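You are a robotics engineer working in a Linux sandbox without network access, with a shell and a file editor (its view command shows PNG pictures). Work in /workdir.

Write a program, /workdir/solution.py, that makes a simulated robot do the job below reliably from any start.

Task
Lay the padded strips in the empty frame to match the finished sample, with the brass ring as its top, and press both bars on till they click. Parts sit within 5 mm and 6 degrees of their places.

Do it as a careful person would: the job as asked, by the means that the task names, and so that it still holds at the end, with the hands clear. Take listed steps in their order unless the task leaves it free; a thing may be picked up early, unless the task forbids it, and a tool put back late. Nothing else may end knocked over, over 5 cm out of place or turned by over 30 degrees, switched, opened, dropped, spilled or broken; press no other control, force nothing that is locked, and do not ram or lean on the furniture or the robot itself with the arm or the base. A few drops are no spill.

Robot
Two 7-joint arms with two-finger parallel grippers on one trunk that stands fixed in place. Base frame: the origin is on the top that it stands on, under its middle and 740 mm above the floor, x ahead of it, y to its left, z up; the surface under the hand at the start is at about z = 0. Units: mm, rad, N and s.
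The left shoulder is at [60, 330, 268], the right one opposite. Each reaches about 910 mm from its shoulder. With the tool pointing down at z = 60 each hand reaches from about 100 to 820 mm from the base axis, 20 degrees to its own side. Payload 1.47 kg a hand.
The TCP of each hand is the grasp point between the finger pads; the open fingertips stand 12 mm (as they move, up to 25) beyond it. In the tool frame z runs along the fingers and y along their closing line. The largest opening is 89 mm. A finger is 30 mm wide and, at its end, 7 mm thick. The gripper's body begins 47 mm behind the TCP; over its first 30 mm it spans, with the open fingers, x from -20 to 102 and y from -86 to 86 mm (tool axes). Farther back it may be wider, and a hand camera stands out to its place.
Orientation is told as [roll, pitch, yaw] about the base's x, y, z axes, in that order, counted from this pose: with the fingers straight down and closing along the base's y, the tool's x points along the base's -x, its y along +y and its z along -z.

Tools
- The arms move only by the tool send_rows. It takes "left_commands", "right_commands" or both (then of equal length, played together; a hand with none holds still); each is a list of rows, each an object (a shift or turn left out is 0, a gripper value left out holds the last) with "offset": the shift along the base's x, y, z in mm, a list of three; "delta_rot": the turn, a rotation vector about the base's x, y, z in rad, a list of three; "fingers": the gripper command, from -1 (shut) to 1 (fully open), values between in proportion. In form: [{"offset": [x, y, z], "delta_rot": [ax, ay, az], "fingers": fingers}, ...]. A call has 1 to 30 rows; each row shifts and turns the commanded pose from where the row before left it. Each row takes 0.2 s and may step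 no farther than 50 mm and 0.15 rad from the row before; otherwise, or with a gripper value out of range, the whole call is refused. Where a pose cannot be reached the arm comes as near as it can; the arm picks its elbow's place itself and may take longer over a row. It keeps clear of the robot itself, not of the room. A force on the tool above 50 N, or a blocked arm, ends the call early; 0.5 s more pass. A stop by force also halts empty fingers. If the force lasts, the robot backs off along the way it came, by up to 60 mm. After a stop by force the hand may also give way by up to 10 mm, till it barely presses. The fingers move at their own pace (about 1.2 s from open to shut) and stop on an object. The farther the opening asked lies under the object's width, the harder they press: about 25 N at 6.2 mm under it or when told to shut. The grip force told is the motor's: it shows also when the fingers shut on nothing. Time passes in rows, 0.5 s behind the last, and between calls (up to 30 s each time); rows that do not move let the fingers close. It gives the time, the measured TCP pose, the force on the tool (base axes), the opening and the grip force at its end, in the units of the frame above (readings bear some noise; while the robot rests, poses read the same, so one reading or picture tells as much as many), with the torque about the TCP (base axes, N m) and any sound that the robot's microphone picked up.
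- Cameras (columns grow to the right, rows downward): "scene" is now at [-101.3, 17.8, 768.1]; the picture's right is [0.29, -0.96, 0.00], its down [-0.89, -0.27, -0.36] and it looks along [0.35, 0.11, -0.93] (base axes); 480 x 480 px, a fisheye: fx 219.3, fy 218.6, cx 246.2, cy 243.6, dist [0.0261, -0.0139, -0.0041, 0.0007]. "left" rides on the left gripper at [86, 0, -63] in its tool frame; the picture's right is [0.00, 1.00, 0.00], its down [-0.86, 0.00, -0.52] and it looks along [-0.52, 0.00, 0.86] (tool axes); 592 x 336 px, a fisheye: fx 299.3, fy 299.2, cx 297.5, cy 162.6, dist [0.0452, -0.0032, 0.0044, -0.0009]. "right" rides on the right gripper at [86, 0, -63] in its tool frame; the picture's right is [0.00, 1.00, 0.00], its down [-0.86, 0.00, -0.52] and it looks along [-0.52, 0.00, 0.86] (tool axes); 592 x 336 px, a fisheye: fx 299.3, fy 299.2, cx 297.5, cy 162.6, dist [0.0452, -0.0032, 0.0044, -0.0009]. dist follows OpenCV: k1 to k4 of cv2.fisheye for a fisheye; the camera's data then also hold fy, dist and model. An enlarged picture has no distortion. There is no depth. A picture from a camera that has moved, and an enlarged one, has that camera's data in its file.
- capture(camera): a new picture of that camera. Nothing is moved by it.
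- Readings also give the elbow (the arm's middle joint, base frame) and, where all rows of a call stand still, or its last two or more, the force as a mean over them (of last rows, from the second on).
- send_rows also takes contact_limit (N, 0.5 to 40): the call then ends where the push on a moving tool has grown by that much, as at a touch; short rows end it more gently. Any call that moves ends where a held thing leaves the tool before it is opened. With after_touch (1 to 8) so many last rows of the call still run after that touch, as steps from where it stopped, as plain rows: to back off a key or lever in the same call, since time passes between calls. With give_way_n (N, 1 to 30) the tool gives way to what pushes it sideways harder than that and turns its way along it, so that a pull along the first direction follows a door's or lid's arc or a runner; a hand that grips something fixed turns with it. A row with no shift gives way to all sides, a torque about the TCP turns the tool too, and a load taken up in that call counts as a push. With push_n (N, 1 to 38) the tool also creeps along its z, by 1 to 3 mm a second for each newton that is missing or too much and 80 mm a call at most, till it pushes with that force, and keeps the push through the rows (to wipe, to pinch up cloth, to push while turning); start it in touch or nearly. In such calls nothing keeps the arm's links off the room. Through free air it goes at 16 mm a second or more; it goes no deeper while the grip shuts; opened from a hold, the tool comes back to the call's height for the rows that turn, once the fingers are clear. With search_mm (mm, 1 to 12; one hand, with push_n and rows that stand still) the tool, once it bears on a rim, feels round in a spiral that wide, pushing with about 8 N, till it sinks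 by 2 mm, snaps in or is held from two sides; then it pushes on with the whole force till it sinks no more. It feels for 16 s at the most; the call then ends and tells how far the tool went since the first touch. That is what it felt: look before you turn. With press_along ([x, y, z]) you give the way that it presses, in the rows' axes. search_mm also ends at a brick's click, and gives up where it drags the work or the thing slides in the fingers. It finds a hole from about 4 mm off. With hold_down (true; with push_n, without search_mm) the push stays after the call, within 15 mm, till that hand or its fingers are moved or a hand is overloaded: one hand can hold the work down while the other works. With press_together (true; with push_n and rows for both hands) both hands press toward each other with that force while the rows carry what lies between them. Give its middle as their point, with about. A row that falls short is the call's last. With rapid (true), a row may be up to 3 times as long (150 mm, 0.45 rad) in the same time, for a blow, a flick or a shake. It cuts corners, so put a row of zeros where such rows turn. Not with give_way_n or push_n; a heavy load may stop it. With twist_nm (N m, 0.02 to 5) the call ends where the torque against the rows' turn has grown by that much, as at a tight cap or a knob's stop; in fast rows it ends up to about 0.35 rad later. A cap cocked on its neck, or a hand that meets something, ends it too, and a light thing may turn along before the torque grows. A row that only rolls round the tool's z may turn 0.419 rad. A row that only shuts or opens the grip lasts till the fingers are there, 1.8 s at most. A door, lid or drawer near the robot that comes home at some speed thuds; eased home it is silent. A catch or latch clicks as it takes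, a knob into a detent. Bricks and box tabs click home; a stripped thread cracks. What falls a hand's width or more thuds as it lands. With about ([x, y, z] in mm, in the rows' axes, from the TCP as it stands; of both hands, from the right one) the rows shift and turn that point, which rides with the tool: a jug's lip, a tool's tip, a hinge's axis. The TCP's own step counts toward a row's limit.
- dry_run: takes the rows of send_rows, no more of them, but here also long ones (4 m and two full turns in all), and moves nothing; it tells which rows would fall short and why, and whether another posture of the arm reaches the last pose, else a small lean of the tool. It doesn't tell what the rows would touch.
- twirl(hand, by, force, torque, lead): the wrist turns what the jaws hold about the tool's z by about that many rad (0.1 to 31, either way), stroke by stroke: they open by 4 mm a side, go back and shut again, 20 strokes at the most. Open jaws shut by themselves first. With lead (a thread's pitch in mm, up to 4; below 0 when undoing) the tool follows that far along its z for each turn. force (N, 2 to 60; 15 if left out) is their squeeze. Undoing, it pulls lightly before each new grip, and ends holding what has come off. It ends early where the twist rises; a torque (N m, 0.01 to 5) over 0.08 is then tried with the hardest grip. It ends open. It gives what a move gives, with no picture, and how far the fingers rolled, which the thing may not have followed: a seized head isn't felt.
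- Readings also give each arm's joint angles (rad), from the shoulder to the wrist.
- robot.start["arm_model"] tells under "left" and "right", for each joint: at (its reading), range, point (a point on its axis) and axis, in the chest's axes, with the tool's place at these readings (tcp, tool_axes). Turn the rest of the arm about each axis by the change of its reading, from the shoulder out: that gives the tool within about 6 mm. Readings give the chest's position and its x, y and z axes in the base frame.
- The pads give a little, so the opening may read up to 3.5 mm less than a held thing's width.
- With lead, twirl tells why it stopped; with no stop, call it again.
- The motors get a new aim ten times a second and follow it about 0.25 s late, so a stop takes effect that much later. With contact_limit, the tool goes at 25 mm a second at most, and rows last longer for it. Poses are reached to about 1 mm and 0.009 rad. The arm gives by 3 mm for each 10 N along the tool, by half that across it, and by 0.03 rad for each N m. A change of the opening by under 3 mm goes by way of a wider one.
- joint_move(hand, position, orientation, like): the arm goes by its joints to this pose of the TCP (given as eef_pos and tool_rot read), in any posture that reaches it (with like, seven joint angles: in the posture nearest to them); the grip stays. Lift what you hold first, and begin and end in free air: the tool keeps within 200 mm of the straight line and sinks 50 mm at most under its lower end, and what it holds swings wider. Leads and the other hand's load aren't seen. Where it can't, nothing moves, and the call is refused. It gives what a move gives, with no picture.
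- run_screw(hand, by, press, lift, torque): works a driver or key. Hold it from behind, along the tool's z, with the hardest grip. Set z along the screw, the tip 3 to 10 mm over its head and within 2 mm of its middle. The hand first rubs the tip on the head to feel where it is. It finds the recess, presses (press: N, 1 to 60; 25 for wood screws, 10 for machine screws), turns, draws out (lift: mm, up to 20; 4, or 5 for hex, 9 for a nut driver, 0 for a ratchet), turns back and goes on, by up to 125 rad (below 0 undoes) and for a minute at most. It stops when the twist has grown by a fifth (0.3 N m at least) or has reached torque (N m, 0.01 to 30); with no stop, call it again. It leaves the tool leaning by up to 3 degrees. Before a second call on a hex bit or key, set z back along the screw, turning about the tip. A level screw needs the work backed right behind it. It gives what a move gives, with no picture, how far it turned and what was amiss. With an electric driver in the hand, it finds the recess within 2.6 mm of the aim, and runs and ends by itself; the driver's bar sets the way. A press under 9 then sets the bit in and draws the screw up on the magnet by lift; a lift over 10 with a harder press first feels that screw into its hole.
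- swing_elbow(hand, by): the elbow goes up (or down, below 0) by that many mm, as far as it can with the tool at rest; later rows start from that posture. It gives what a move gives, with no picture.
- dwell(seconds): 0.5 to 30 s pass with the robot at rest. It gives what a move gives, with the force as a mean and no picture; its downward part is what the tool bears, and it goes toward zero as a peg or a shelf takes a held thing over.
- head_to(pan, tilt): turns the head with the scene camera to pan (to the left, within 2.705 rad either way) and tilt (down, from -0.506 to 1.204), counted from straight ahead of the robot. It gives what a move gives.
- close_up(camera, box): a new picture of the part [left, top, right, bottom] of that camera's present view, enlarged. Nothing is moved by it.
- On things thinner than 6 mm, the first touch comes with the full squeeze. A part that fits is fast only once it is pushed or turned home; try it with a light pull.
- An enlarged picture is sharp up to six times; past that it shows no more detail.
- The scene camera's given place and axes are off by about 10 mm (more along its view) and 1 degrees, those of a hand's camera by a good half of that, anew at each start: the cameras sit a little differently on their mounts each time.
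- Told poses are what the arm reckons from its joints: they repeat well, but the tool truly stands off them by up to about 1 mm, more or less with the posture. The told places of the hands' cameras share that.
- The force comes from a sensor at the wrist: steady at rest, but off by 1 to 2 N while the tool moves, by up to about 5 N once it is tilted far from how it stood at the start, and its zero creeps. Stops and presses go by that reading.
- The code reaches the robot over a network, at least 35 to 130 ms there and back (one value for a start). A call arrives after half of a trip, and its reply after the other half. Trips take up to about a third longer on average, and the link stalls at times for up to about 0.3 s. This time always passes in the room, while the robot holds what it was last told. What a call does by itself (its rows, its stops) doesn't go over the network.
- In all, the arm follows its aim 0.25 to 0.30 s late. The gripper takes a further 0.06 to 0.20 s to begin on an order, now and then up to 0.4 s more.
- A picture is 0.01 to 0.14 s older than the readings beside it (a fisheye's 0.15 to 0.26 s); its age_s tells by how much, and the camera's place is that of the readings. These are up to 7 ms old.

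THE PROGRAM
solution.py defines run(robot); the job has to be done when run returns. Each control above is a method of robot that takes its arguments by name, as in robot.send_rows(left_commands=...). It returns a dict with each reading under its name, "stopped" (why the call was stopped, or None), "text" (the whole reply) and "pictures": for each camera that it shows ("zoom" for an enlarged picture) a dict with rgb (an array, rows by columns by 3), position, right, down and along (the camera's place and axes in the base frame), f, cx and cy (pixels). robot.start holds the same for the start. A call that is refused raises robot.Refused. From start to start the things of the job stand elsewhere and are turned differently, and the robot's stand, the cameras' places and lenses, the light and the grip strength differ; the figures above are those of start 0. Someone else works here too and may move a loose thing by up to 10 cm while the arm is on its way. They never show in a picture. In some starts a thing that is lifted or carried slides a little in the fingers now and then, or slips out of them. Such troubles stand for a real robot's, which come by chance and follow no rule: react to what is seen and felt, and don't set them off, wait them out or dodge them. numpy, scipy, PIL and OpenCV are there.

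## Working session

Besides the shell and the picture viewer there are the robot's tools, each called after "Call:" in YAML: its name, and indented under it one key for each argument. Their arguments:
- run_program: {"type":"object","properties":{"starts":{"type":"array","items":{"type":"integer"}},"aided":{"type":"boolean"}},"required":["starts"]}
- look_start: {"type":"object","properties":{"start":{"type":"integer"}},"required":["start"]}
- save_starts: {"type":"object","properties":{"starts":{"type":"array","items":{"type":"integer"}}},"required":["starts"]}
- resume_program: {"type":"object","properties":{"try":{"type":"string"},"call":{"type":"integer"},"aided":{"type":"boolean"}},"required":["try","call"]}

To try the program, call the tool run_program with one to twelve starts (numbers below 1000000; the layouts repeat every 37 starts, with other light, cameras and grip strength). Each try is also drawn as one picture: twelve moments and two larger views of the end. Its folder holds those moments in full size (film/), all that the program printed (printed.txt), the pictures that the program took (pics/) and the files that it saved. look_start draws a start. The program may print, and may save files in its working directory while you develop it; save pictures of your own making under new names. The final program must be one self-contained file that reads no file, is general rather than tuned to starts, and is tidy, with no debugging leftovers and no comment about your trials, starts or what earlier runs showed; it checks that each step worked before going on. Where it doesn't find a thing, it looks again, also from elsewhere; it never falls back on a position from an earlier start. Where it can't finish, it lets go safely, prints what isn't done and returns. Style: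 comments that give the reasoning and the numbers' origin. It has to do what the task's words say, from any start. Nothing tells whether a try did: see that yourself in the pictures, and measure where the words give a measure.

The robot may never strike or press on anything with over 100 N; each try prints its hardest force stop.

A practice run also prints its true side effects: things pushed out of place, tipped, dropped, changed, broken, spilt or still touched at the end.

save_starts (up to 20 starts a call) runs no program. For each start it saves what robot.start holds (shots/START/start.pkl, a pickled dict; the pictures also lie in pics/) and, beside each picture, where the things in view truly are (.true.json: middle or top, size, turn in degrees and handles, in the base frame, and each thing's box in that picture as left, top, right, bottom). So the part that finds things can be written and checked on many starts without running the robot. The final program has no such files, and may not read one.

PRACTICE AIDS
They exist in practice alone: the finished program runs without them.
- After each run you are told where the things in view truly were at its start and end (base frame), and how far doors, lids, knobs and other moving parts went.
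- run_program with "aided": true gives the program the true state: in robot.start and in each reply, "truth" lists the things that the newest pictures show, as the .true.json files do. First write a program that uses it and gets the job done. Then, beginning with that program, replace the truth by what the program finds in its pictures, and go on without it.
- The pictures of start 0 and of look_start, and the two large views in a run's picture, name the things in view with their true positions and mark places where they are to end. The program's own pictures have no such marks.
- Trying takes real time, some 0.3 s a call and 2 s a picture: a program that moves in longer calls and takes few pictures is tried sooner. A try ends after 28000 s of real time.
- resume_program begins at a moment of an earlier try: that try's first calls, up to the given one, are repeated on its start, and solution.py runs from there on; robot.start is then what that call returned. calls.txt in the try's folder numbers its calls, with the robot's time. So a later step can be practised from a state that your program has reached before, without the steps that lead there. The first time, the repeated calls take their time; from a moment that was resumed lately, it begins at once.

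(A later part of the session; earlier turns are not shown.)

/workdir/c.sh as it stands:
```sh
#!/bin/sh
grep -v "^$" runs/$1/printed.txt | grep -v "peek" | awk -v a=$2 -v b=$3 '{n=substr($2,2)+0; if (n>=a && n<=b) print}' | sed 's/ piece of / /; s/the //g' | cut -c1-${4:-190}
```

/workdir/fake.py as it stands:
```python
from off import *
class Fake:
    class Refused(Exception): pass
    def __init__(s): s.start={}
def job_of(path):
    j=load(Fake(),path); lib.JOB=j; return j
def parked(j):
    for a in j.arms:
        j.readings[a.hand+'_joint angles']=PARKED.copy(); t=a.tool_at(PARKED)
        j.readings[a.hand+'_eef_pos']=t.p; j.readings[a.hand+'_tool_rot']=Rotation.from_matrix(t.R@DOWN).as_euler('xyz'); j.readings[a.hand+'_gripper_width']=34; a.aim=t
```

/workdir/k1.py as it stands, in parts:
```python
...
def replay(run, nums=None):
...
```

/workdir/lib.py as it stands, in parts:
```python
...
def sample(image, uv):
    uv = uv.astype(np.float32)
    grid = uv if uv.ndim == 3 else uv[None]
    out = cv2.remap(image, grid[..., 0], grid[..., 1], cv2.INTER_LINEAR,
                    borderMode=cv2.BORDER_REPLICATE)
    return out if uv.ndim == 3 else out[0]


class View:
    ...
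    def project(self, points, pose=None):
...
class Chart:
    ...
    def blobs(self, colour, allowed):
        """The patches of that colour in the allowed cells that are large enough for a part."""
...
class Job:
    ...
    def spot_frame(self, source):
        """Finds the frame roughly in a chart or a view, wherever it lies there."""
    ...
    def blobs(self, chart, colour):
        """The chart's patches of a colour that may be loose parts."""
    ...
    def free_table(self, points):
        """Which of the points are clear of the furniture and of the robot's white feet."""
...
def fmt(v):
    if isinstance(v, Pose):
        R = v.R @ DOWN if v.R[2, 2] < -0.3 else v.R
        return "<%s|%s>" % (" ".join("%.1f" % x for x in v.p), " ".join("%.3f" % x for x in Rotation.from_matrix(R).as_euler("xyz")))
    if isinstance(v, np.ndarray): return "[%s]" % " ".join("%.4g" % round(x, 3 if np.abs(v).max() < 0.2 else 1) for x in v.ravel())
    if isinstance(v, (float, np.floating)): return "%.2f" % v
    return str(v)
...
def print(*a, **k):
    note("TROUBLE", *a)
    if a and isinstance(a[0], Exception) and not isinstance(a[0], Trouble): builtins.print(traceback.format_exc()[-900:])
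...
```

Call:
run_program:
  starts: [201,203,123,204,212,213,214,215,216,217,218,219]

```text
start 201: the program ran to its end; ended at 1052 s after 712 calls; force stops 0; side effects: none; picture: runs/044_start201/film.png
truly, at the start (base frame, mm): patchwork frame middle [367.0, 80.0, 11.0], turned -90.0 degrees; long padded strip middle [169.0, 385.0, 9.0], turned 86.0 degrees; short padded strip middle [202.0, 38.0, 9.0], turned -113.0 degrees; short padded strip middle [302.0, 436.0, 17.0], turned -103.0 degrees; short padded strip middle [303.0, 309.0, 17.0], turned -110.0 degrees; long padded strip middle [372.0, 440.0, 17.0], turned -89.0 degrees; short padded strip middle [581.0, 215.0, 9.0], turned -174.0 degrees; short padded strip middle [419.0, 461.0, 17.0], turned -89.0 degrees; long padded strip middle [423.0, 317.0, 17.0], turned -89.0 degrees; short padded strip middle [468.0, 432.0, 17.0], turned -89.0 degrees; padded square middle [194.0, 230.0, 9.0], turned -172.0 degrees; short padded strip middle [402.0, -163.0, 17.0], turned 103.0 degrees; long padded strip middle [378.0, -321.0, 17.0], turned 119.0 degrees; long padded strip middle [154.0, -414.0, 9.0], turned 12.0 degrees; short padded strip middle [300.0, -388.0, 13.0], turned 73.0 degrees; long padded strip middle [212.0, -121.0, 16.0], turned -131.0 degrees
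truly, at the end (base frame, mm): patchwork frame middle [366.0, 80.0, 11.0], turned -90.0 degrees; long padded strip middle [436.0, 80.0, 15.0], turned 90.0 degrees; short padded strip middle [349.0, 54.0, 15.0], turned 180.0 degrees; short padded strip middle [350.0, 13.0, 15.0], turned -180.0 degrees; short padded strip middle [340.0, 125.0, 15.0], turned -180.0 degrees; long padded strip middle [264.0, 69.0, 15.0], turned -90.0 degrees; short padded strip middle [340.0, 106.0, 15.0], turned -180.0 degrees; short padded strip middle [340.0, 145.0, 15.0], turned -180.0 degrees; long padded strip middle [304.0, 69.0, 15.0], turned -90.0 degrees; short padded strip middle [350.0, -7.0, 15.0], turned -180.0 degrees; padded square middle [349.0, 80.0, 15.0], turned -180.0 degrees; short padded strip middle [340.0, 166.0, 15.0], turned -180.0 degrees; long padded strip middle [324.0, 68.0, 15.0], turned 90.0 degrees; long padded strip middle [416.0, 79.0, 15.0], turned 90.0 degrees; short padded strip middle [350.0, 33.0, 15.0], turned -180.0 degrees; long padded strip middle [284.0, 69.0, 15.0], turned -90.0 degrees

start 203: the program ran to its end; ended at 1196 s after 767 calls; force stops 0; side effects: none; picture: runs/044_start203/film.png
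truly, at the start (base frame, mm): patchwork frame middle [361.0, -265.0, 11.0], turned -88.0 degrees; long padded strip middle [296.0, 106.0, 17.0], turned -93.0 degrees; short padded strip middle [297.0, -113.0, 17.0], turned 65.0 degrees; short padded strip middle [592.0, 28.0, 9.0], turned -55.0 degrees; short padded strip middle [587.0, -108.0, 9.0], turned -168.0 degrees; long padded strip middle [236.0, -32.0, 17.0], turned -98.0 degrees; short padded strip middle [125.0, -142.0, 9.0], turned -31.0 degrees; short padded strip middle [371.0, 164.0, 17.0], turned -95.0 degrees; long padded strip middle [158.0, 20.0, 9.0], turned -129.0 degrees; short padded strip middle [437.0, 52.0, 17.0], turned -90.0 degrees; padded square middle [369.0, -24.0, 17.0], turned -57.0 degrees; short padded strip middle [190.0, -547.0, 15.0], turned 145.0 degrees; long padded strip middle [395.0, -686.0, 17.0], turned -42.0 degrees; long padded strip middle [178.0, -331.0, 9.0], turned -76.0 degrees; short padded strip middle [135.0, -653.0, 9.0], turned -30.0 degrees; long padded strip middle [391.0, -519.0, 17.0], turned -91.0 degrees
truly, at the end (base frame, mm): patchwork frame middle [360.0, -270.0, 11.0], turned -87.0 degrees; long padded strip middle [431.0, -266.0, 15.0], turned -87.0 degrees; short padded strip middle [346.0, -297.0, 15.0], turned 3.0 degrees; short padded strip middle [347.0, -337.0, 15.0], turned -177.0 degrees; short padded strip middle [332.0, -226.0, 15.0], turned -177.0 degrees; long padded strip middle [259.0, -285.0, 15.0], turned -87.0 degrees; short padded strip middle [332.0, -246.0, 15.0], turned 3.0 degrees; short padded strip middle [331.0, -206.0, 15.0], turned -177.0 degrees; long padded strip middle [298.0, -284.0, 15.0], turned -87.0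 degrees; short padded strip middle [348.0, -357.0, 15.0], turned -177.0 degrees; padded square middle [343.0, -271.0, 15.0], turned -87.0 degrees; short padded strip middle [330.0, -186.0, 15.0], turned -177.0 degrees; long padded strip middle [318.0, -282.0, 15.0], turned 93.0 degrees; long padded strip middle [410.0, -268.0, 15.0], turned 93.0 degrees; short padded strip middle [346.0, -318.0, 15.0], turned -177.0 degrees; long padded strip middle [278.0, -285.0, 15.0], turned -87.0 degrees

start 123: the program ran to its end; ended at 948 s after 670 calls; force stops 0; side effects: none; picture: runs/044_start123/film.png
truly, at the start (base frame, mm): patchwork frame middle [365.0, 228.0, 11.0], turned -91.0 degrees; long padded strip middle [245.0, 552.0, 17.0], turned -90.0 degrees; short padded strip middle [188.0, 316.0, 9.0], turned 137.0 degrees; short padded strip middle [293.0, 582.0, 17.0], turned -90.0 degrees; short padded strip middle [174.0, 508.0, 9.0], turned -27.0 degrees; long padded strip middle [341.0, 562.0, 17.0], turned -90.0 degrees; short padded strip middle [367.0, 393.0, 17.0], turned 176.0 degrees; short padded strip middle [379.0, 543.0, 17.0], turned 90.0 degrees; long padded strip middle [169.0, 588.0, 9.0], turned 32.0 degrees; short padded strip middle [437.0, 552.0, 17.0], turned -90.0 degrees; padded square middle [429.0, 394.0, 17.0], turned 153.0 degrees; short padded strip middle [135.0, 152.0, 9.0], turned 146.0 degrees; long padded strip middle [116.0, 31.0, 9.0], turned -124.0 degrees; long padded strip middle [418.0, -251.0, 9.0], turned -162.0 degrees; short padded strip middle [379.0, -90.0, 17.0], turned 153.0 degrees; long padded strip middle [134.0, -88.0, 9.0], turned 125.0 degrees
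truly, at the end (base frame, mm): patchwork frame middle [363.0, 228.0, 11.0], turned -91.0 degrees; long padded strip middle [433.0, 228.0, 15.0], turned -90.0 degrees; short padded strip middle [346.0, 161.0, 15.0], turned 179.0 degrees; short padded strip middle [337.0, 274.0, 15.0], turned 179.0 degrees; long padded strip middle [261.0, 219.0, 15.0], turned 89.0 degrees; short padded strip middle [336.0, 254.0, 15.0], turned 179.0 degrees; short padded strip middle [337.0, 294.0, 15.0], turned 179.0 degrees; long padded strip middle [300.0, 218.0, 15.0], turned -91.0 degrees; short padded strip middle [345.0, 142.0, 15.0], turned 179.0 degrees; padded square middle [346.0, 227.0, 15.0], turned 89.0 degrees; short padded strip middle [338.0, 314.0, 15.0], turned -1.0 degrees; long padded strip middle [320.0, 218.0, 15.0], turned -91.0 degrees; long padded strip middle [413.0, 227.0, 15.0], turned -91.0 degrees; short padded strip middle [346.0, 181.0, 15.0], turned 179.0 degrees; long padded strip middle [280.0, 219.0, 15.0], turned -90.0 degrees; long padded strip middle [392.0, 227.0, 15.0], turned -91.0 degrees

start 204: the program ran to its end; ended at 890 s after 639 calls; force stops 0; side effects: none; picture: runs/044_start204/film.png
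truly, at the start (base frame, mm): patchwork frame middle [370.0, -179.0, 11.0], turned -89.0 degrees; long padded strip middle [245.0, 152.0, 17.0], turned -90.0 degrees; short padded strip middle [132.0, -67.0, 9.0], turned 28.0 degrees; short padded strip middle [292.0, 235.0, 17.0], turned 78.0 degrees; short padded strip middle [102.0, -141.0, 9.0], turned 168.0 degrees; long padded strip middle [341.0, 162.0, 17.0], turned -90.0 degrees; short padded strip middle [83.0, 159.0, 9.0], turned 164.0 degrees; short padded strip middle [419.0, 192.0, 17.0], turned -75.0 degrees; long padded strip middle [409.0, 18.0, 17.0], turned -111.0 degrees; short padded strip middle [605.0, 161.0, 9.0], turned -48.0 degrees; padded square middle [49.0, 98.0, 9.0], turned 128.0 degrees; short padded strip middle [195.0, -461.0, 14.0], turned 4.0 degrees; long padded strip middle [160.0, -546.0, 9.0], turned -101.0 degrees; long padded strip middle [591.0, -390.0, 13.0], turned 170.0 degrees; short padded strip middle [330.0, -550.0, 17.0], turned 124.0 degrees; long padded strip middle [320.0, -395.0, 17.0], turned -101.0 degrees
truly, at the end (base frame, mm): patchwork frame middle [369.0, -181.0, 11.0], turned -89.0 degrees; long padded strip middle [440.0, -180.0, 15.0], turned -89.0 degrees; short padded strip middle [353.0, -208.0, 15.0], turned 1.0 degrees; short padded strip middle [355.0, -248.0, 15.0], turned 1.0 degrees; short padded strip middle [342.0, -137.0, 15.0], turned -180.0 degrees; long padded strip middle [267.0, -193.0, 15.0], turned -89.0 degrees; short padded strip middle [343.0, -157.0, 15.0], turned -179.0 degrees; short padded strip middle [342.0, -116.0, 15.0], turned -179.0 degrees; long padded strip middle [307.0, -193.0, 15.0], turned -89.0 degrees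; short padded strip middle [354.0, -268.0, 15.0], turned -179.0 degrees; padded square middle [352.0, -182.0, 15.0], turned 91.0 degrees; short padded strip middle [342.0, -96.0, 15.0], turned -179.0 degrees; long padded strip middle [326.0, -193.0, 15.0], turned -89.0 degrees; long padded strip middle [419.0, -180.0, 15.0], turned -89.0 degrees; short padded strip middle [353.0, -229.0, 15.0], turned -179.0 degrees; long padded strip middle [287.0, -193.0, 15.0], turned -89.0 degrees

start 212: the program ran to its end; ended at 439 s after 261 calls; force stops 0; side effects: none; picture: runs/044_start212/film.png
truly, at the start (base frame, mm): patchwork frame middle [378.0, -277.0, 11.0], turned -94.0 degrees; long padded strip middle [245.0, 52.0, 17.0], turned -90.0 degrees; short padded strip middle [124.0, 67.0, 9.0], turned -55.0 degrees; short padded strip middle [293.0, 82.0, 17.0], turned -90.0 degrees; short padded strip middle [592.0, -116.0, 9.0], turned -165.0 degrees; long padded strip middle [349.0, 157.0, 17.0], turned 88.0 degrees; short padded strip middle [181.0, -314.0, 9.0], turned 11.0 degrees; short padded strip middle [389.0, 82.0, 17.0], turned -90.0 degrees; long padded strip middle [460.0, 114.0, 17.0], turned -85.0 degrees; short padded strip middle [97.0, -129.0, 9.0], turned 23.0 degrees; padded square middle [465.0, -76.0, 17.0], turned 1.0 degrees; short padded strip middle [175.0, -559.0, 14.0], turned 163.0 degrees; long padded strip middle [268.0, -688.0, 17.0], turned 57.0 degrees; long padded strip middle [293.0, -508.0, 17.0], turned -90.0 degrees; short padded strip middle [150.0, -661.0, 9.0], turned -91.0 degrees; long padded strip middle [424.0, -574.0, 17.0], turned 89.0 degrees
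truly, at the end (base frame, mm): patchwork frame middle [378.0, -278.0, 11.0], turned -94.0 degrees; long padded strip middle [245.0, 52.0, 17.0], turned -90.0 degrees; short padded strip middle [124.0, 67.0, 9.0], turned -55.0 degrees; short padded strip middle [358.0, -344.0, 15.0], turned 176.0 degrees; short padded strip middle [592.0, -116.0, 9.0], turned -165.0 degrees; long padded strip middle [275.0, -281.0, 15.0], turned 86.0 degrees; short padded strip middle [181.0, -314.0, 9.0], turned 11.0 degrees; short padded strip middle [389.0, 82.0, 17.0], turned -90.0 degrees; long padded strip middle [316.0, -285.0, 15.0], turned -93.0 degrees; short padded strip middle [356.0, -364.0, 15.0], turned 176.0 degrees; padded square middle [465.0, -76.0, 17.0], turned 1.0 degrees; short padded strip middle [174.0, -559.0, 14.0], turned 163.0 degrees; long padded strip middle [268.0, -688.0, 17.0], turned 57.0 degrees; long padded strip middle [293.0, -508.0, 17.0], turned -90.0 degrees; long padded strip middle [295.0, -283.0, 15.0], turned -94.0 degrees; long padded strip middle [555.0, -589.0, 13.0], turned 153.0 degrees

start 213: the program ran to its end; ended at 1010 s after 695 calls; force stops 0; side effects: none; picture: runs/044_start213/film.png
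truly, at the start (base frame, mm): patchwork frame middle [367.0, -170.0, 11.0], turned -90.0 degrees; long padded strip middle [245.0, 152.0, 17.0], turned -90.0 degrees; short padded strip middle [426.0, 200.0, 17.0], turned 175.0 degrees; short padded strip middle [341.0, 252.0, 17.0], turned -174.0 degrees; short padded strip middle [299.0, 4.0, 17.0], turned 69.0 degrees; long padded strip middle [68.0, 141.0, 9.0], turned -126.0 degrees; short padded strip middle [170.0, 58.0, 9.0], turned 22.0 degrees; short padded strip middle [402.0, 110.0, 17.0], turned 144.0 degrees; long padded strip middle [411.0, 4.0, 17.0], turned 96.0 degrees; short padded strip middle [616.0, 129.0, 9.0], turned -54.0 degrees; padded square middle [582.0, -17.0, 9.0], turned -100.0 degrees; short padded strip middle [138.0, -153.0, 9.0], turned 58.0 degrees; long padded strip middle [182.0, -633.0, 9.0], turned -45.0 degrees; long padded strip middle [165.0, -357.0, 9.0], turned 67.0 degrees; short padded strip middle [301.0, -547.0, 17.0], turned -93.0 degrees; long padded strip middle [315.0, -368.0, 17.0], turned -149.0 degrees
truly, at the end (base frame, mm): patchwork frame middle [366.0, -172.0, 11.0], turned -90.0 degrees; long padded strip middle [436.0, -172.0, 15.0], turned -90.0 degrees; short padded strip middle [350.0, -239.0, 15.0], turned 180.0 degrees; short padded strip middle [340.0, -127.0, 15.0], turned 0.0 degrees; long padded strip middle [264.0, -182.0, 15.0], turned 90.0 degrees; short padded strip middle [340.0, -147.0, 15.0], turned 1.0 degrees; short padded strip middle [340.0, -107.0, 15.0], turned 180.0 degrees; long padded strip middle [304.0, -182.0, 15.0], turned 90.0 degrees; short padded strip middle [350.0, -259.0, 15.0], turned 180.0 degrees; padded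 square middle [350.0, -173.0, 15.0], turned 0.0 degrees; short padded strip middle [340.0, -86.0, 15.0], turned 0.0 degrees; long padded strip middle [323.0, -183.0, 15.0], turned 90.0 degrees; long padded strip middle [415.0, -173.0, 15.0], turned -90.0 degrees; short padded strip middle [349.0, -219.0, 15.0], turned 0.0 degrees; long padded strip middle [284.0, -182.0, 15.0], turned -90.0 degrees; long padded strip middle [396.0, -173.0, 15.0], turned -90.0 degrees

start 214: the program ran to its end; ended at 903 s after 649 calls; force stops 0; side effects: none; picture: runs/044_start214/film.png
truly, at the start (base frame, mm): patchwork frame middle [359.0, -155.0, 11.0], turned -90.0 degrees; long padded strip middle [245.0, 152.0, 17.0], turned -90.0 degrees; short padded strip middle [189.0, -56.0, 9.0], turned -174.0 degrees; short padded strip middle [255.0, 311.0, 9.0], turned -15.0 degrees; short padded strip middle [150.0, 25.0, 9.0], turned -13.0 degrees; long padded strip middle [341.0, 162.0, 17.0], turned -90.0 degrees; short padded strip middle [175.0, 109.0, 9.0], turned -140.0 degrees; short padded strip middle [426.0, 132.0, 17.0], turned 72.0 degrees; long padded strip middle [110.0, 160.0, 9.0], turned 98.0 degrees; short padded strip middle [615.0, 60.0, 9.0], turned 98.0 degrees; padded square middle [559.0, -33.0, 9.0], turned 76.0 degrees; short padded strip middle [93.0, -532.0, 9.0], turned -154.0 degrees; long padded strip middle [445.0, -553.0, 17.0], turned -9.0 degrees; long padded strip middle [235.0, -411.0, 17.0], turned 39.0 degrees; short padded strip middle [388.0, -337.0, 17.0], turned -12.0 degrees; long padded strip middle [533.0, -489.0, 14.0], turned 74.0 degrees
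truly, at the end (base frame, mm): patchwork frame middle [358.0, -155.0, 11.0], turned -90.0 degrees; long padded strip middle [429.0, -155.0, 15.0], turned -90.0 degrees; short padded strip middle [342.0, -182.0, 15.0], turned 179.0 degrees; short padded strip middle [342.0, -222.0, 15.0], turned 0.0 degrees; short padded strip middle [333.0, -110.0, 15.0], turned 0.0 degrees; long padded strip middle [256.0, -165.0, 15.0], turned -90.0 degrees; short padded strip middle [332.0, -129.0, 15.0], turned 180.0 degrees; short padded strip middle [332.0, -90.0, 15.0], turned 0.0 degrees; long padded strip middle [296.0, -165.0, 15.0], turned 90.0 degrees; short padded strip middle [342.0, -242.0, 15.0], turned 0.0 degrees; padded square middle [342.0, -156.0, 15.0], turned 89.0 degrees; short padded strip middle [333.0, -69.0, 15.0], turned 0.0 degrees; long padded strip middle [316.0, -166.0, 15.0], turned 89.0 degrees; long padded strip middle [408.0, -156.0, 15.0], turned 90.0 degrees; short padded strip middle [342.0, -202.0, 15.0], turned 0.0 degrees; long padded strip middle [276.0, -166.0, 15.0], turned 90.0 degrees

start 215: the program ran to its end; ended at 881 s after 628 calls; force stops 0; side effects: none; picture: runs/044_start215/film.png
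truly, at the start (base frame, mm): patchwork frame middle [381.0, -71.0, 11.0], turned -87.0 degrees; long padded strip middle [245.0, 248.0, 17.0], turned -87.0 degrees; short padded strip middle [468.0, 136.0, 17.0], turned -46.0 degrees; short padded strip middle [72.0, 181.0, 9.0], turned -44.0 degrees; short padded strip middle [299.0, 147.0, 17.0], turned -87.0 degrees; long padded strip middle [346.0, 234.0, 17.0], turned 102.0 degrees; short padded strip middle [136.0, 43.0, 9.0], turned 140.0 degrees; short padded strip middle [387.0, 287.0, 17.0], turned -87.0 degrees; long padded strip middle [396.0, 143.0, 17.0], turned -87.0 degrees; short padded strip middle [511.0, 319.0, 17.0], turned -173.0 degrees; padded square middle [606.0, 117.0, 9.0], turned -12.0 degrees; short padded strip middle [160.0, -496.0, 9.0], turned -71.0 degrees; long padded strip middle [204.0, -316.0, 9.0], turned 85.0 degrees; long padded strip middle [296.0, -425.0, 17.0], turned -168.0 degrees; short padded strip middle [377.0, -337.0, 17.0], turned -7.0 degrees; long padded strip middle [541.0, -320.0, 14.0], turned -60.0 degrees
truly, at the end (base frame, mm): patchwork frame middle [379.0, -71.0, 11.0], turned -86.0 degrees; long padded strip middle [449.0, -67.0, 15.0], turned -87.0 degrees; short padded strip middle [363.0, -99.0, 15.0], turned 4.0 degrees; short padded strip middle [367.0, -139.0, 15.0], turned 4.0 degrees; short padded strip middle [350.0, -28.0, 15.0], turned 4.0 degrees; long padded strip middle [278.0, -88.0, 15.0], turned 94.0 degrees; short padded strip middle [351.0, -48.0, 15.0], turned -177.0 degrees; short padded strip middle [349.0, -9.0, 15.0], turned 3.0 degrees; long padded strip middle [317.0, -86.0, 15.0], turned -86.0 degrees; short padded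 strip middle [369.0, -159.0, 15.0], turned -176.0 degrees; padded square middle [363.0, -74.0, 15.0], turned 4.0 degrees; short padded strip middle [348.0, 13.0, 15.0], turned 3.0 degrees; long padded strip middle [336.0, -85.0, 15.0], turned 94.0 degrees; long padded strip middle [429.0, -69.0, 15.0], turned -86.0 degrees; short padded strip middle [366.0, -119.0, 15.0], turned 3.0 degrees; long padded strip middle [297.0, -88.0, 15.0], turned -86.0 degrees

start 216: the program ran to its end; ended at 1087 s after 706 calls; force stops 0; side effects: none; picture: runs/044_start216/film.png
truly, at the start (base frame, mm): patchwork frame middle [367.0, 230.0, 11.0], turned -90.0 degrees; long padded strip middle [245.0, 552.0, 17.0], turned -90.0 degrees; short padded strip middle [293.0, 582.0, 17.0], turned -90.0 degrees; short padded strip middle [578.0, 448.0, 9.0], turned 48.0 degrees; long padded strip middle [341.0, 562.0, 17.0], turned -90.0 degrees; short padded strip middle [122.0, 438.0, 9.0], turned -62.0 degrees; short padded strip middle [333.0, 689.0, 10.0], turned 179.0 degrees; long padded strip middle [350.0, 404.0, 17.0], turned 95.0 degrees; short padded strip middle [437.0, 552.0, 17.0], turned -90.0 degrees; padded square middle [433.0, 389.0, 17.0], turned 20.0 degrees; short padded strip middle [158.0, 148.0, 9.0], turned -91.0 degrees; long padded strip middle [154.0, -166.0, 9.0], turned -31.0 degrees; long padded strip middle [379.0, 34.0, 17.0], turned 29.0 degrees; short padded strip middle [537.0, -167.0, 17.0], turned -104.0 degrees; long padded strip middle [393.0, -95.0, 17.0], turned 97.0 degrees; long padded strip middle [381.0, -209.0, 17.0], turned 26.0 degrees
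truly, at the end (base frame, mm): patchwork frame middle [365.0, 229.0, 11.0], turned -90.0 degrees; long padded strip middle [436.0, 229.0, 15.0], turned -90.0 degrees; short padded strip middle [349.0, 162.0, 15.0], turned 180.0 degrees; short padded strip middle [339.0, 275.0, 15.0], turned 180.0 degrees; long padded strip middle [263.0, 219.0, 15.0], turned 90.0 degrees; short padded strip middle [339.0, 255.0, 15.0], turned 180.0 degrees; short padded strip middle [340.0, 295.0, 15.0], turned 179.0 degrees; long padded strip middle [302.0, 218.0, 15.0], turned 90.0 degrees; short padded strip middle [349.0, 142.0, 15.0], turned 180.0 degrees; padded square middle [349.0, 228.0, 15.0], turned -1.0 degrees; short padded strip middle [340.0, 316.0, 15.0], turned 0.0 degrees; long padded strip middle [322.0, 219.0, 15.0], turned 90.0 degrees; long padded strip middle [416.0, 228.0, 15.0], turned 90.0 degrees; short padded strip middle [348.0, 182.0, 15.0], turned 0.0 degrees; long padded strip middle [283.0, 218.0, 15.0], turned 90.0 degrees; long padded strip middle [395.0, 228.0, 15.0], turned 89.0 degrees

start 217: the program ran to its end; ended at 990 s after 687 calls; force stops 0; side effects: none; picture: runs/044_start217/film.png
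truly, at the start (base frame, mm): patchwork frame middle [382.0, 234.0, 11.0], turned -89.0 degrees; long padded strip middle [246.0, 562.0, 17.0], turned -93.0 degrees; short padded strip middle [174.0, 476.0, 9.0], turned 123.0 degrees; short padded strip middle [296.0, 589.0, 17.0], turned -93.0 degrees; short padded strip middle [363.0, 711.0, 9.0], turned -13.0 degrees; long padded strip middle [342.0, 566.0, 17.0], turned -93.0 degrees; short padded strip middle [58.0, 523.0, 9.0], turned -112.0 degrees; short padded strip middle [645.0, 470.0, 9.0], turned -30.0 degrees; long padded strip middle [198.0, 271.0, 9.0], turned 89.0 degrees; short padded strip middle [419.0, 456.0, 17.0], turned -76.0 degrees; padded square middle [269.0, 400.0, 17.0], turned -118.0 degrees; short padded strip middle [245.0, -18.0, 17.0], turned -90.0 degrees; long padded strip middle [482.0, -21.0, 17.0], turned -75.0 degrees; long padded strip middle [148.0, -69.0, 9.0], turned -92.0 degrees; short padded strip middle [56.0, -188.0, 9.0], turned 98.0 degrees; long padded strip middle [321.0, -165.0, 17.0], turned -173.0 degrees
truly, at the end (base frame, mm): patchwork frame middle [382.0, 233.0, 11.0], turned -89.0 degrees; long padded strip middle [452.0, 234.0, 15.0], turned -89.0 degrees; short padded strip middle [367.0, 166.0, 15.0], turned -179.0 degrees; short padded strip middle [356.0, 278.0, 15.0], turned 1.0 degrees; long padded strip middle [280.0, 221.0, 15.0], turned 91.0 degrees; short padded strip middle [355.0, 257.0, 15.0], turned -179.0 degrees; short padded strip middle [356.0, 298.0, 15.0], turned -179.0 degrees; long padded strip middle [320.0, 221.0, 15.0], turned 91.0 degrees; short padded strip middle [367.0, 146.0, 15.0], turned -179.0 degrees; padded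 square middle [366.0, 231.0, 15.0], turned 91.0 degrees; short padded strip middle [356.0, 318.0, 15.0], turned 1.0 degrees; long padded strip middle [341.0, 221.0, 15.0], turned -89.0 degrees; long padded strip middle [432.0, 233.0, 15.0], turned -89.0 degrees; short padded strip middle [366.0, 185.0, 15.0], turned -179.0 degrees; long padded strip middle [300.0, 221.0, 15.0], turned -89.0 degrees; long padded strip middle [413.0, 232.0, 15.0], turned 91.0 degrees

start 218: the program ran to its end; ended at 982 s after 676 calls; force stops 0; side effects: none; picture: runs/044_start218/film.png
truly, at the start (base frame, mm): patchwork frame middle [373.0, -165.0, 11.0], turned -87.0 degrees; long padded strip middle [143.0, 120.0, 14.0], turned -9.0 degrees; short padded strip middle [210.0, -149.0, 9.0], turned -75.0 degrees; short padded strip middle [292.0, 240.0, 17.0], turned -112.0 degrees; short padded strip middle [282.0, 62.0, 17.0], turned -92.0 degrees; long padded strip middle [351.0, 220.0, 17.0], turned -90.0 degrees; short padded strip middle [127.0, -39.0, 9.0], turned 82.0 degrees; short padded strip middle [177.0, 209.0, 14.0], turned 20.0 degrees; long padded strip middle [387.0, 3.0, 17.0], turned 177.0 degrees; short padded strip middle [656.0, 54.0, 9.0], turned -134.0 degrees; padded square middle [473.0, 72.0, 17.0], turned 125.0 degrees; short padded strip middle [150.0, -471.0, 9.0], turned 117.0 degrees; long padded strip middle [170.0, -635.0, 9.0], turned 50.0 degrees; long padded strip middle [264.0, -419.0, 17.0], turned -83.0 degrees; short padded strip middle [158.0, -307.0, 9.0], turned 55.0 degrees; long padded strip middle [335.0, -456.0, 17.0], turned -101.0 degrees
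truly, at the end (base frame, mm): patchwork frame middle [373.0, -167.0, 11.0], turned -86.0 degrees; long padded strip middle [443.0, -162.0, 15.0], turned -86.0 degrees; short padded strip middle [358.0, -194.0, 15.0], turned 4.0 degrees; short padded strip middle [361.0, -234.0, 15.0], turned -176.0 degrees; short padded strip middle [344.0, -124.0, 15.0], turned -176.0 degrees; long padded strip middle [271.0, -184.0, 15.0], turned -86.0 degrees; short padded strip middle [345.0, -144.0, 15.0], turned 4.0 degrees; short padded strip middle [343.0, -103.0, 15.0], turned 4.0 degrees; long padded strip middle [311.0, -182.0, 15.0], turned 94.0 degrees; short padded strip middle [362.0, -254.0, 15.0], turned -176.0 degrees; padded square middle [357.0, -169.0, 15.0], turned 94.0 degrees; short padded strip middle [341.0, -83.0, 15.0], turned -176.0 degrees; long padded strip middle [331.0, -180.0, 15.0], turned 94.0 degrees; long padded strip middle [422.0, -164.0, 15.0], turned 94.0 degrees; short padded strip middle [360.0, -214.0, 15.0], turned 4.0 degrees; long padded strip middle [292.0, -182.0, 15.0], turned -86.0 degrees

start 219: the program ran to its end; ended at 947 s after 686 calls; force stops 0; side effects: none; picture: runs/044_start219/film.png
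truly, at the start (base frame, mm): patchwork frame middle [367.0, -270.0, 11.0], turned -90.0 degrees; long padded strip middle [153.0, -103.0, 14.0], turned -166.0 degrees; short padded strip middle [133.0, -221.0, 9.0], turned -140.0 degrees; short padded strip middle [398.0, 178.0, 9.0], turned -1.0 degrees; short padded strip middle [97.0, 64.0, 9.0], turned 93.0 degrees; long padded strip middle [341.0, 62.0, 17.0], turned -90.0 degrees; short padded strip middle [420.0, 52.0, 17.0], turned 169.0 degrees; short padded strip middle [587.0, -43.0, 9.0], turned -81.0 degrees; long padded strip middle [143.0, -25.0, 9.0], turned -10.0 degrees; short padded strip middle [423.0, -59.0, 17.0], turned -88.0 degrees; padded square middle [567.0, 114.0, 9.0], turned -37.0 degrees; short padded strip middle [84.0, -742.0, 9.0], turned -34.0 degrees; long padded strip middle [406.0, -462.0, 17.0], turned -82.0 degrees; long padded strip middle [297.0, -478.0, 17.0], turned -85.0 degrees; short padded strip middle [230.0, -493.0, 17.0], turned 96.0 degrees; long padded strip middle [358.0, -704.0, 17.0], turned -92.0 degrees
truly, at the end (base frame, mm): patchwork frame middle [366.0, -272.0, 11.0], turned -90.0 degrees; long padded strip middle [437.0, -272.0, 15.0], turned 90.0 degrees; short padded strip middle [351.0, -299.0, 15.0], turned -180.0 degrees; short padded strip middle [350.0, -339.0, 15.0], turned -180.0 degrees; short padded strip middle [340.0, -226.0, 15.0], turned 0.0 degrees; long padded strip middle [264.0, -283.0, 15.0], turned -90.0 degrees; short padded strip middle [340.0, -246.0, 15.0], turned -179.0 degrees; short padded strip middle [340.0, -206.0, 15.0], turned 180.0 degrees; long padded strip middle [304.0, -283.0, 15.0], turned -90.0 degrees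; short padded strip middle [350.0, -358.0, 15.0], turned -180.0 degrees; padded square middle [350.0, -274.0, 15.0], turned -90.0 degrees; short padded strip middle [340.0, -186.0, 15.0], turned 0.0 degrees; long padded strip middle [325.0, -282.0, 15.0], turned -90.0 degrees; long padded strip middle [416.0, -273.0, 15.0], turned -90.0 degrees; short padded strip middle [351.0, -319.0, 15.0], turned -180.0 degrees; long padded strip middle [284.0, -283.0, 15.0], turned -90.0 degrees
```

```bash
cd /workdir; for r in runs/044_start*; do echo "== $r"; grep -E "TROUBLE|END" $r/printed.txt | cut -c1-150 | awk 'NR<=9 || /END/'; done
```

```text
== runs/044_start123
  97 #71 TROUBLE the fingers didn't get down beside the white piece of 172 mm
 848 #601 TROUBLE the teal piece of 192 mm doesn't lie flat in its place: its top is off by 2.5 mm
 948 #670 END real=1402.81
== runs/044_start201
 139 #99 TROUBLE the fingers didn't get down beside the white piece of 152 mm
 542 #371 TROUBLE the fingers shut to 17.9 mm on the green piece of 72 mm
 596 #405 TROUBLE the green piece of 72 mm slipped out of the fingers
 598 #407 TROUBLE the right arm was stopped: stopped (right hand): the held thing left the tool; the commanded pose is now the measured one
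1052 #712 END real=1449.49
== runs/044_start203
 402 #262 TROUBLE the left arm finds no free way
 426 #270 TROUBLE the left arm finds no free way
 426 #270 TROUBLE the left arm finds no free way
 469 #279 TROUBLE the cream piece of 72 mm isn't where it seemed to be
 484 #291 TROUBLE the cream piece of 72 mm isn't where it seemed to be
 993 #631 TROUBLE what was taken for the teal piece of 172 mm is the teal piece of 192 mm
1196 #767 END real=1726.97
== runs/044_start204
 890 #639 END real=1272.96
== runs/044_start212
 376 #241 TROUBLE the left arm finds no free way
 397 #247 TROUBLE the left arm finds no free way
 433 #256 TROUBLE the cream piece of 72 mm isn't where it seemed to be
 438 #261 TROUBLE the left arm finds no free way
 438 #261 TROUBLE the left arm finds no free way
 438 #261 TROUBLE the left arm finds no free way
 438 #261 TROUBLE the left arm finds no free way
 438 #261 TROUBLE the left arm finds no free way
 438 #261 TROUBLE the left arm finds no free way
 438 #261 END the cream piece of 72 mm the yellow piece of 52 mm the yellow piece of 32 mm the red piece of 32 mm the green piece of 52 mm the green p
== runs/044_start213
 156 #112 TROUBLE the fingers shut to 0.0 mm on the white piece of 152 mm
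 194 #131 TROUBLE the white piece of 152 mm slipped out of the fingers
 196 #133 TROUBLE the right arm was stopped: stopped (right hand): the held thing left the tool; the commanded pose is now the measured one
 851 #585 TROUBLE the teal piece of 192 mm met something 5.3 mm too high
 860 #592 TROUBLE the teal piece of 192 mm met something 4.8 mm too high
1010 #695 END real=1424.38
== runs/044_start214
 903 #649 END real=1285.36
== runs/044_start215
 337 #243 TROUBLE the fingers didn't get down beside the yellow piece of 52 mm
 880 #628 END real=1309.97
== runs/044_start216
 727 #485 TROUBLE the fingers shut to 17.8 mm on the blue piece of 132 mm
1087 #706 END real=1490.62
== runs/044_start217
 990 #687 END real=1399.35
== runs/044_start218
 850 #590 TROUBLE the teal piece of 192 mm doesn't lie flat in its place: its top is off by 3.8 mm
 982 #676 END real=1450.67
== runs/044_start219
 100 #74 TROUBLE the left arm was stopped: stopped (left hand): the held thing left the tool; the commanded pose is now the measured one
 115 #85 TROUBLE what was taken for the white piece of 172 mm is the white piece of 152 mm
 335 #237 TROUBLE the cream piece of 92 mm met something 12.2 mm too high
 947 #686 END real=1371.15
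```

```bash
cd /workdir; ./c.sh 044_start212 232 262 200 | head -40; ./c.sh 044_start203 255 292 200 | head -40
```

```text
 362 #234 end <316.0 -284.7 50.2|0.007 0.016 1.501> want=[315.5 -284.8 50.3] force=[0.8 0.3 -0.3] turn=[0.009 -0.008 0.001]
 369 #238 press 3.00 high=0.00 force=[0.3 0.3 0.6]
 370 #239 saved 4 real=528.55
 370 #239 look left z=170.00 slant=0.50 side=0.45 across=0.63
 376 #241 TROUBLE left arm finds no free way
 376 #241 look right z=250.00 slant=0.50 side=0.45 across=0.50
 392 #245 locate cream 72 mm ('<225.0 417.7 13.0|0.000 0.000 1.638>', '78.26', '-0.09', np.int64(1)) ('<161.1 388.2 13.0|0.000 0.000 3.132>', '124.44', '0.47', np.int64(-1))
 392 #245 look left z=250.00 slant=0.50 side=0.45 across=0.50
 397 #247 TROUBLE left arm finds no free way
 397 #247 look right z=115.00 slant=0.50 side=0.45 across=0.29
 425 #252 locate cream 72 mm ('<221.8 400.2 13.0|0.000 0.000 1.714>', '40.59', '0.06', np.int64(1)) ('<145.4 386.7 13.0|0.000 0.000 3.130>', '115.48', '0.47', np.int64(-1))
 425 #252 look right z=250.00 slant=0.50 side=0.45 across=0.50
 433 #256 locate cream 72 mm ('<223.9 413.9 13.0|0.000 0.000 1.645>', '72.98', '-0.09', np.int64(1)) ('<159.4 388.4 13.0|0.000 0.000 -0.012>', '120.34', '0.47', np.int64(-1))
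 433 #256 TROUBLE cream 72 mm isn't where it seemed to be
 438 #261 look left z=170.00 slant=0.50 side=0.45 across=0.63
 438 #261 TROUBLE left arm finds no free way
 438 #261 look left z=250.00 slant=0.50 side=-0.45 across=0.45
 438 #261 TROUBLE left arm finds no free way
 438 #261 look left z=250.00 slant=0.50 side=0.45 across=0.67
 438 #261 TROUBLE left arm finds no free way
 438 #261 look left z=250.00 slant=0.25 side=0.45 across=0.45
 438 #261 TROUBLE left arm finds no free way
 438 #261 look left z=250.00 slant=0.50 side=-0.45 across=0.22
 438 #261 TROUBLE left arm finds no free way
 438 #261 look left z=170.00 slant=0.50 side=-0.45 across=0.22
 438 #261 TROUBLE left arm finds no free way
 438 #261 look left z=170.00 slant=0.50 side=0.45 across=0.63
 438 #261 TROUBLE left arm finds no free way
 438 #261 look left z=170.00 slant=0.50 side=0.45 across=0.22
 438 #261 TROUBLE left arm finds no free way
 438 #261 look left z=250.00 slant=0.50 side=-0.45 across=0.61
 438 #261 TROUBLE left arm finds no free way
 438 #261 look left z=250.00 slant=0.50 side=-0.45 across=0.04
 438 #261 TROUBLE left arm finds no free way
 438 #261 look left z=115.00 slant=0.25 side=0.45 across=0.45
 438 #261 TROUBLE left arm finds no free way
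 438 #261 look left z=250.00 slant=0.50 side=0.00 across=0.50
 438 #261 TROUBLE left arm finds no free way
 438 #261 look left z=115.00 slant=0.50 side=-0.45 across=0.22
 438 #261 TROUBLE left arm finds no free way
 394 #257 end <299.4 -282.9 50.6|0.004 0.010 1.629> want=[299.1 -282.7 50.5] force=[0 0.6 0.1] turn=[0.004 -0.004 -0.004]
 401 #261 press 3.00 high=0.00 force=[-0.2 0.7 1.3]
 402 #262 saved 4 real=602.67
 402 #262 look left z=170.00 slant=0.50 side=0.45 across=0.63
 402 #262 TROUBLE left arm finds no free way
 402 #262 look right z=250.00 slant=0.50 side=0.45 across=0.50
 421 #268 locate cream 72 mm ('<202.6 410.8 13.0|0.000 0.000 1.788>', '79.02', '0.12', np.int64(1)) ('<154.9 387.0 13.0|0.000 0.000 3.119>', '101.18', '0.45', np.int64(-1))
 421 #268 look left z=250.00 slant=0.50 side=-0.45 across=0.45
 426 #270 TROUBLE left arm finds no free way
 426 #270 look left z=250.00 slant=0.50 side=0.00 across=0.46
 426 #270 TROUBLE left arm finds no free way
 426 #270 look left z=250.00 slant=0.50 side=-0.45 across=0.29
 458 #273 locate cream 72 mm ('<232.7 446.1 13.0|0.000 0.000 1.574>', '98.64', '0.67', np.int64(1))
 458 #273 look right z=250.00 slant=0.50 side=0.45 across=0.50
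 462 #275 refused <258.6 -123.4 1099.0|-0.759 -0.735 -1.384> <378.8 74.2 360.0|-0.000 0.000 -3.047> q=[7.7 -1 0.3 6.1 0 5 6.5] to=[9 1.4 0 15 0 15.1 8.1]
 469 #279 locate cream 72 mm ('<225.8 389.9 13.0|0.000 0.000 0.939>', '37.69', '0.19', np.int64(1)) ('<163.7 386.7 13.0|0.000 0.000 -0.022>', '119.75', '0.55', np.int64(-1))
 469 #279 TROUBLE cream 72 mm isn't where it seemed to be
 473 #284 look left z=115.00 slant=0.50 side=0.00 across=0.50
 481 #288 locate cream 72 mm ('<323.5 -208.9 13.0|0.000 0.000 -0.308>', '111.45', '0.41', np.int64(-1)) ('<325.0 -211.1 13.0|0.000 0.000 -0.346>', '117.81', '0.38', np.int64(-1)) ('<325.8 -219.1 33.0|
 481 #288 look left z=250.00 slant=0.50 side=0.00 across=0.50
 484 #291 locate cream 72 mm ('<320.6 -200.8 13.0|0.000 0.000 -0.105>', '111.94', '0.40', np.int64(-1)) ('<321.3 -194.8 13.0|0.000 0.000 -3.092>', '113.96', '0.39', np.int64(-1)) ('<322.7 -205.6 33.0|
 484 #291 TROUBLE cream 72 mm isn't where it seemed to be
```

View /workdir/runs/044_start212/film.png

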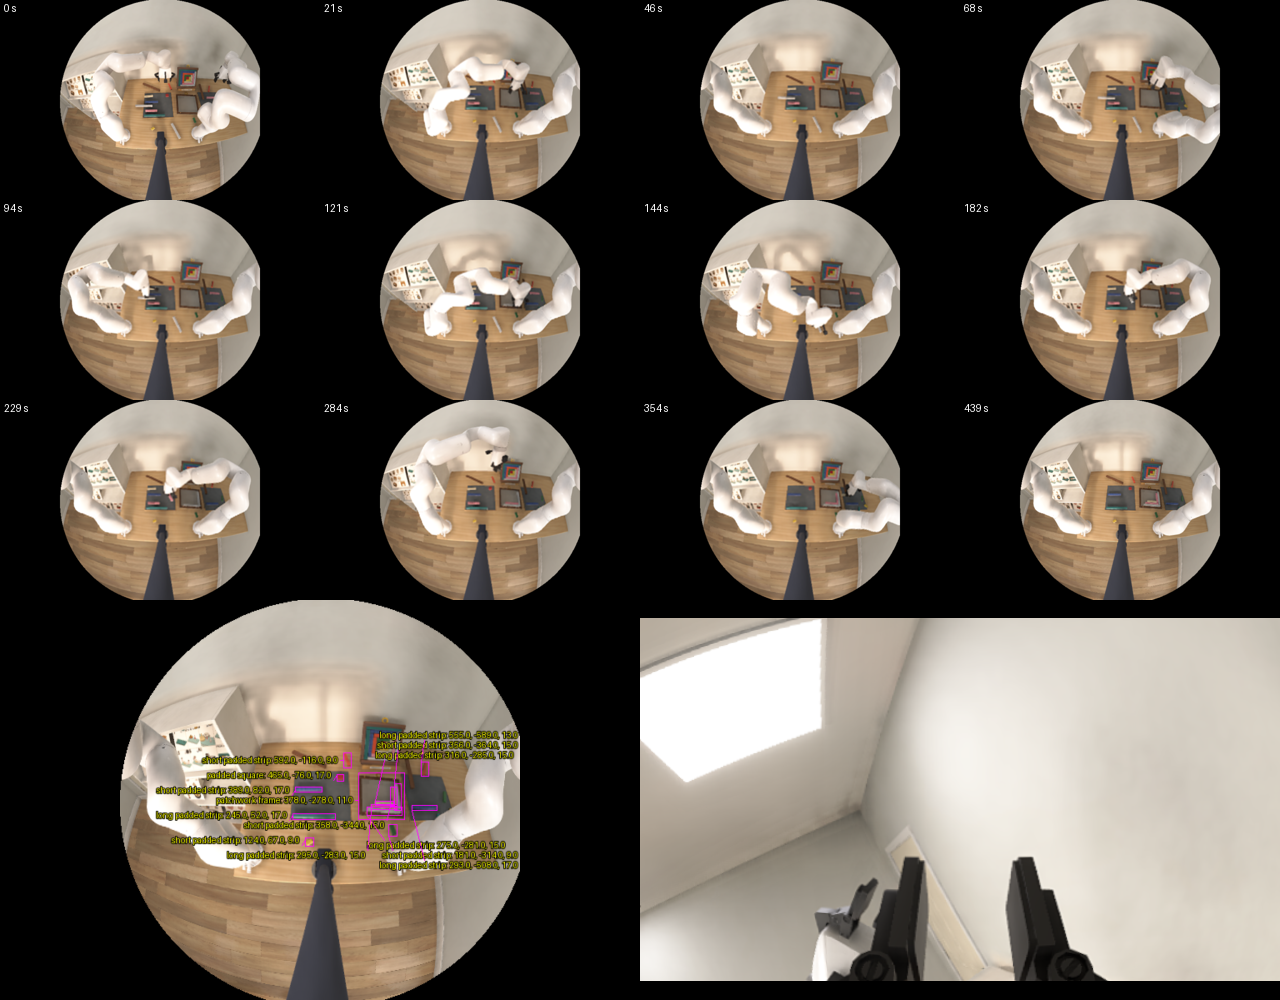

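```bash
cd /workdir; cat > m5.py <<'EOF'
from k1 import *
j=replay(sys.argv[1]); j.spot_frame(j.chart); ch=j.chart
for f in j.furniture: print(fmt(f[0]),np.round(f[1]),np.round(f[2]))
rgb=np.zeros(ch.points.shape,np.float32)
for i,v in enumerate(ch.views):
    m=(ch.source==i)&ch.seen; rgb[m]=sample(v.rgb,v.project(ch.points))[m]
a=rgb.copy(); a[~j.free_table(ch.points)]*=0.6
b=rgb*0.4; b[ch.like['white']>0.4]=(255,255,255); b[~j.free_table(ch.points)]*=0.5
for bl in j.blobs(ch,'white'): print(fmt(bl.pose),round(bl.length),bl.cut)
im=np.vstack([a[::-1,::-1],b[::-1,::-1]]).astype(np.uint8)
cv2.imwrite('v/a.png',cv2.resize(im,None,fx=1.8,fy=1.8)[...,::-1])
EOF
OMP_NUM_THREADS=1 python3 m5.py 044_start212
```

```text
<0.0 0.0 0.0|0.000 0.000 -0.019> [  697. -3000. -1000.] [3000. 3000. 3000.]
<0.0 0.0 0.0|0.000 0.000 -0.019> [-3000. -3000. -1000.] [3000. -882. 3000.]
<0.0 0.0 0.0|0.000 0.000 -0.019> [  250.   397. -1000.] [3000. 3000. 3000.]
<579.6 -297.6 126.0|1.102 0.008 -1.561> [-118 -125 -200] [118 145   8]
<579.6 -297.6 0.0|0.000 0.000 -1.561> [-105  -75    0] [105 150  35]
<78.8 -123.8 16.0|0.000 0.000 0.395> 150 False
<244.3 402.4 16.0|0.000 0.000 0.876> 23 False
<247.5 533.8 16.0|0.000 0.000 1.571> 25 True
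<333.3 157.5 16.0|0.000 0.000 1.529> 168 False
<442.2 110.1 16.0|0.000 0.000 1.626> 90 False
```

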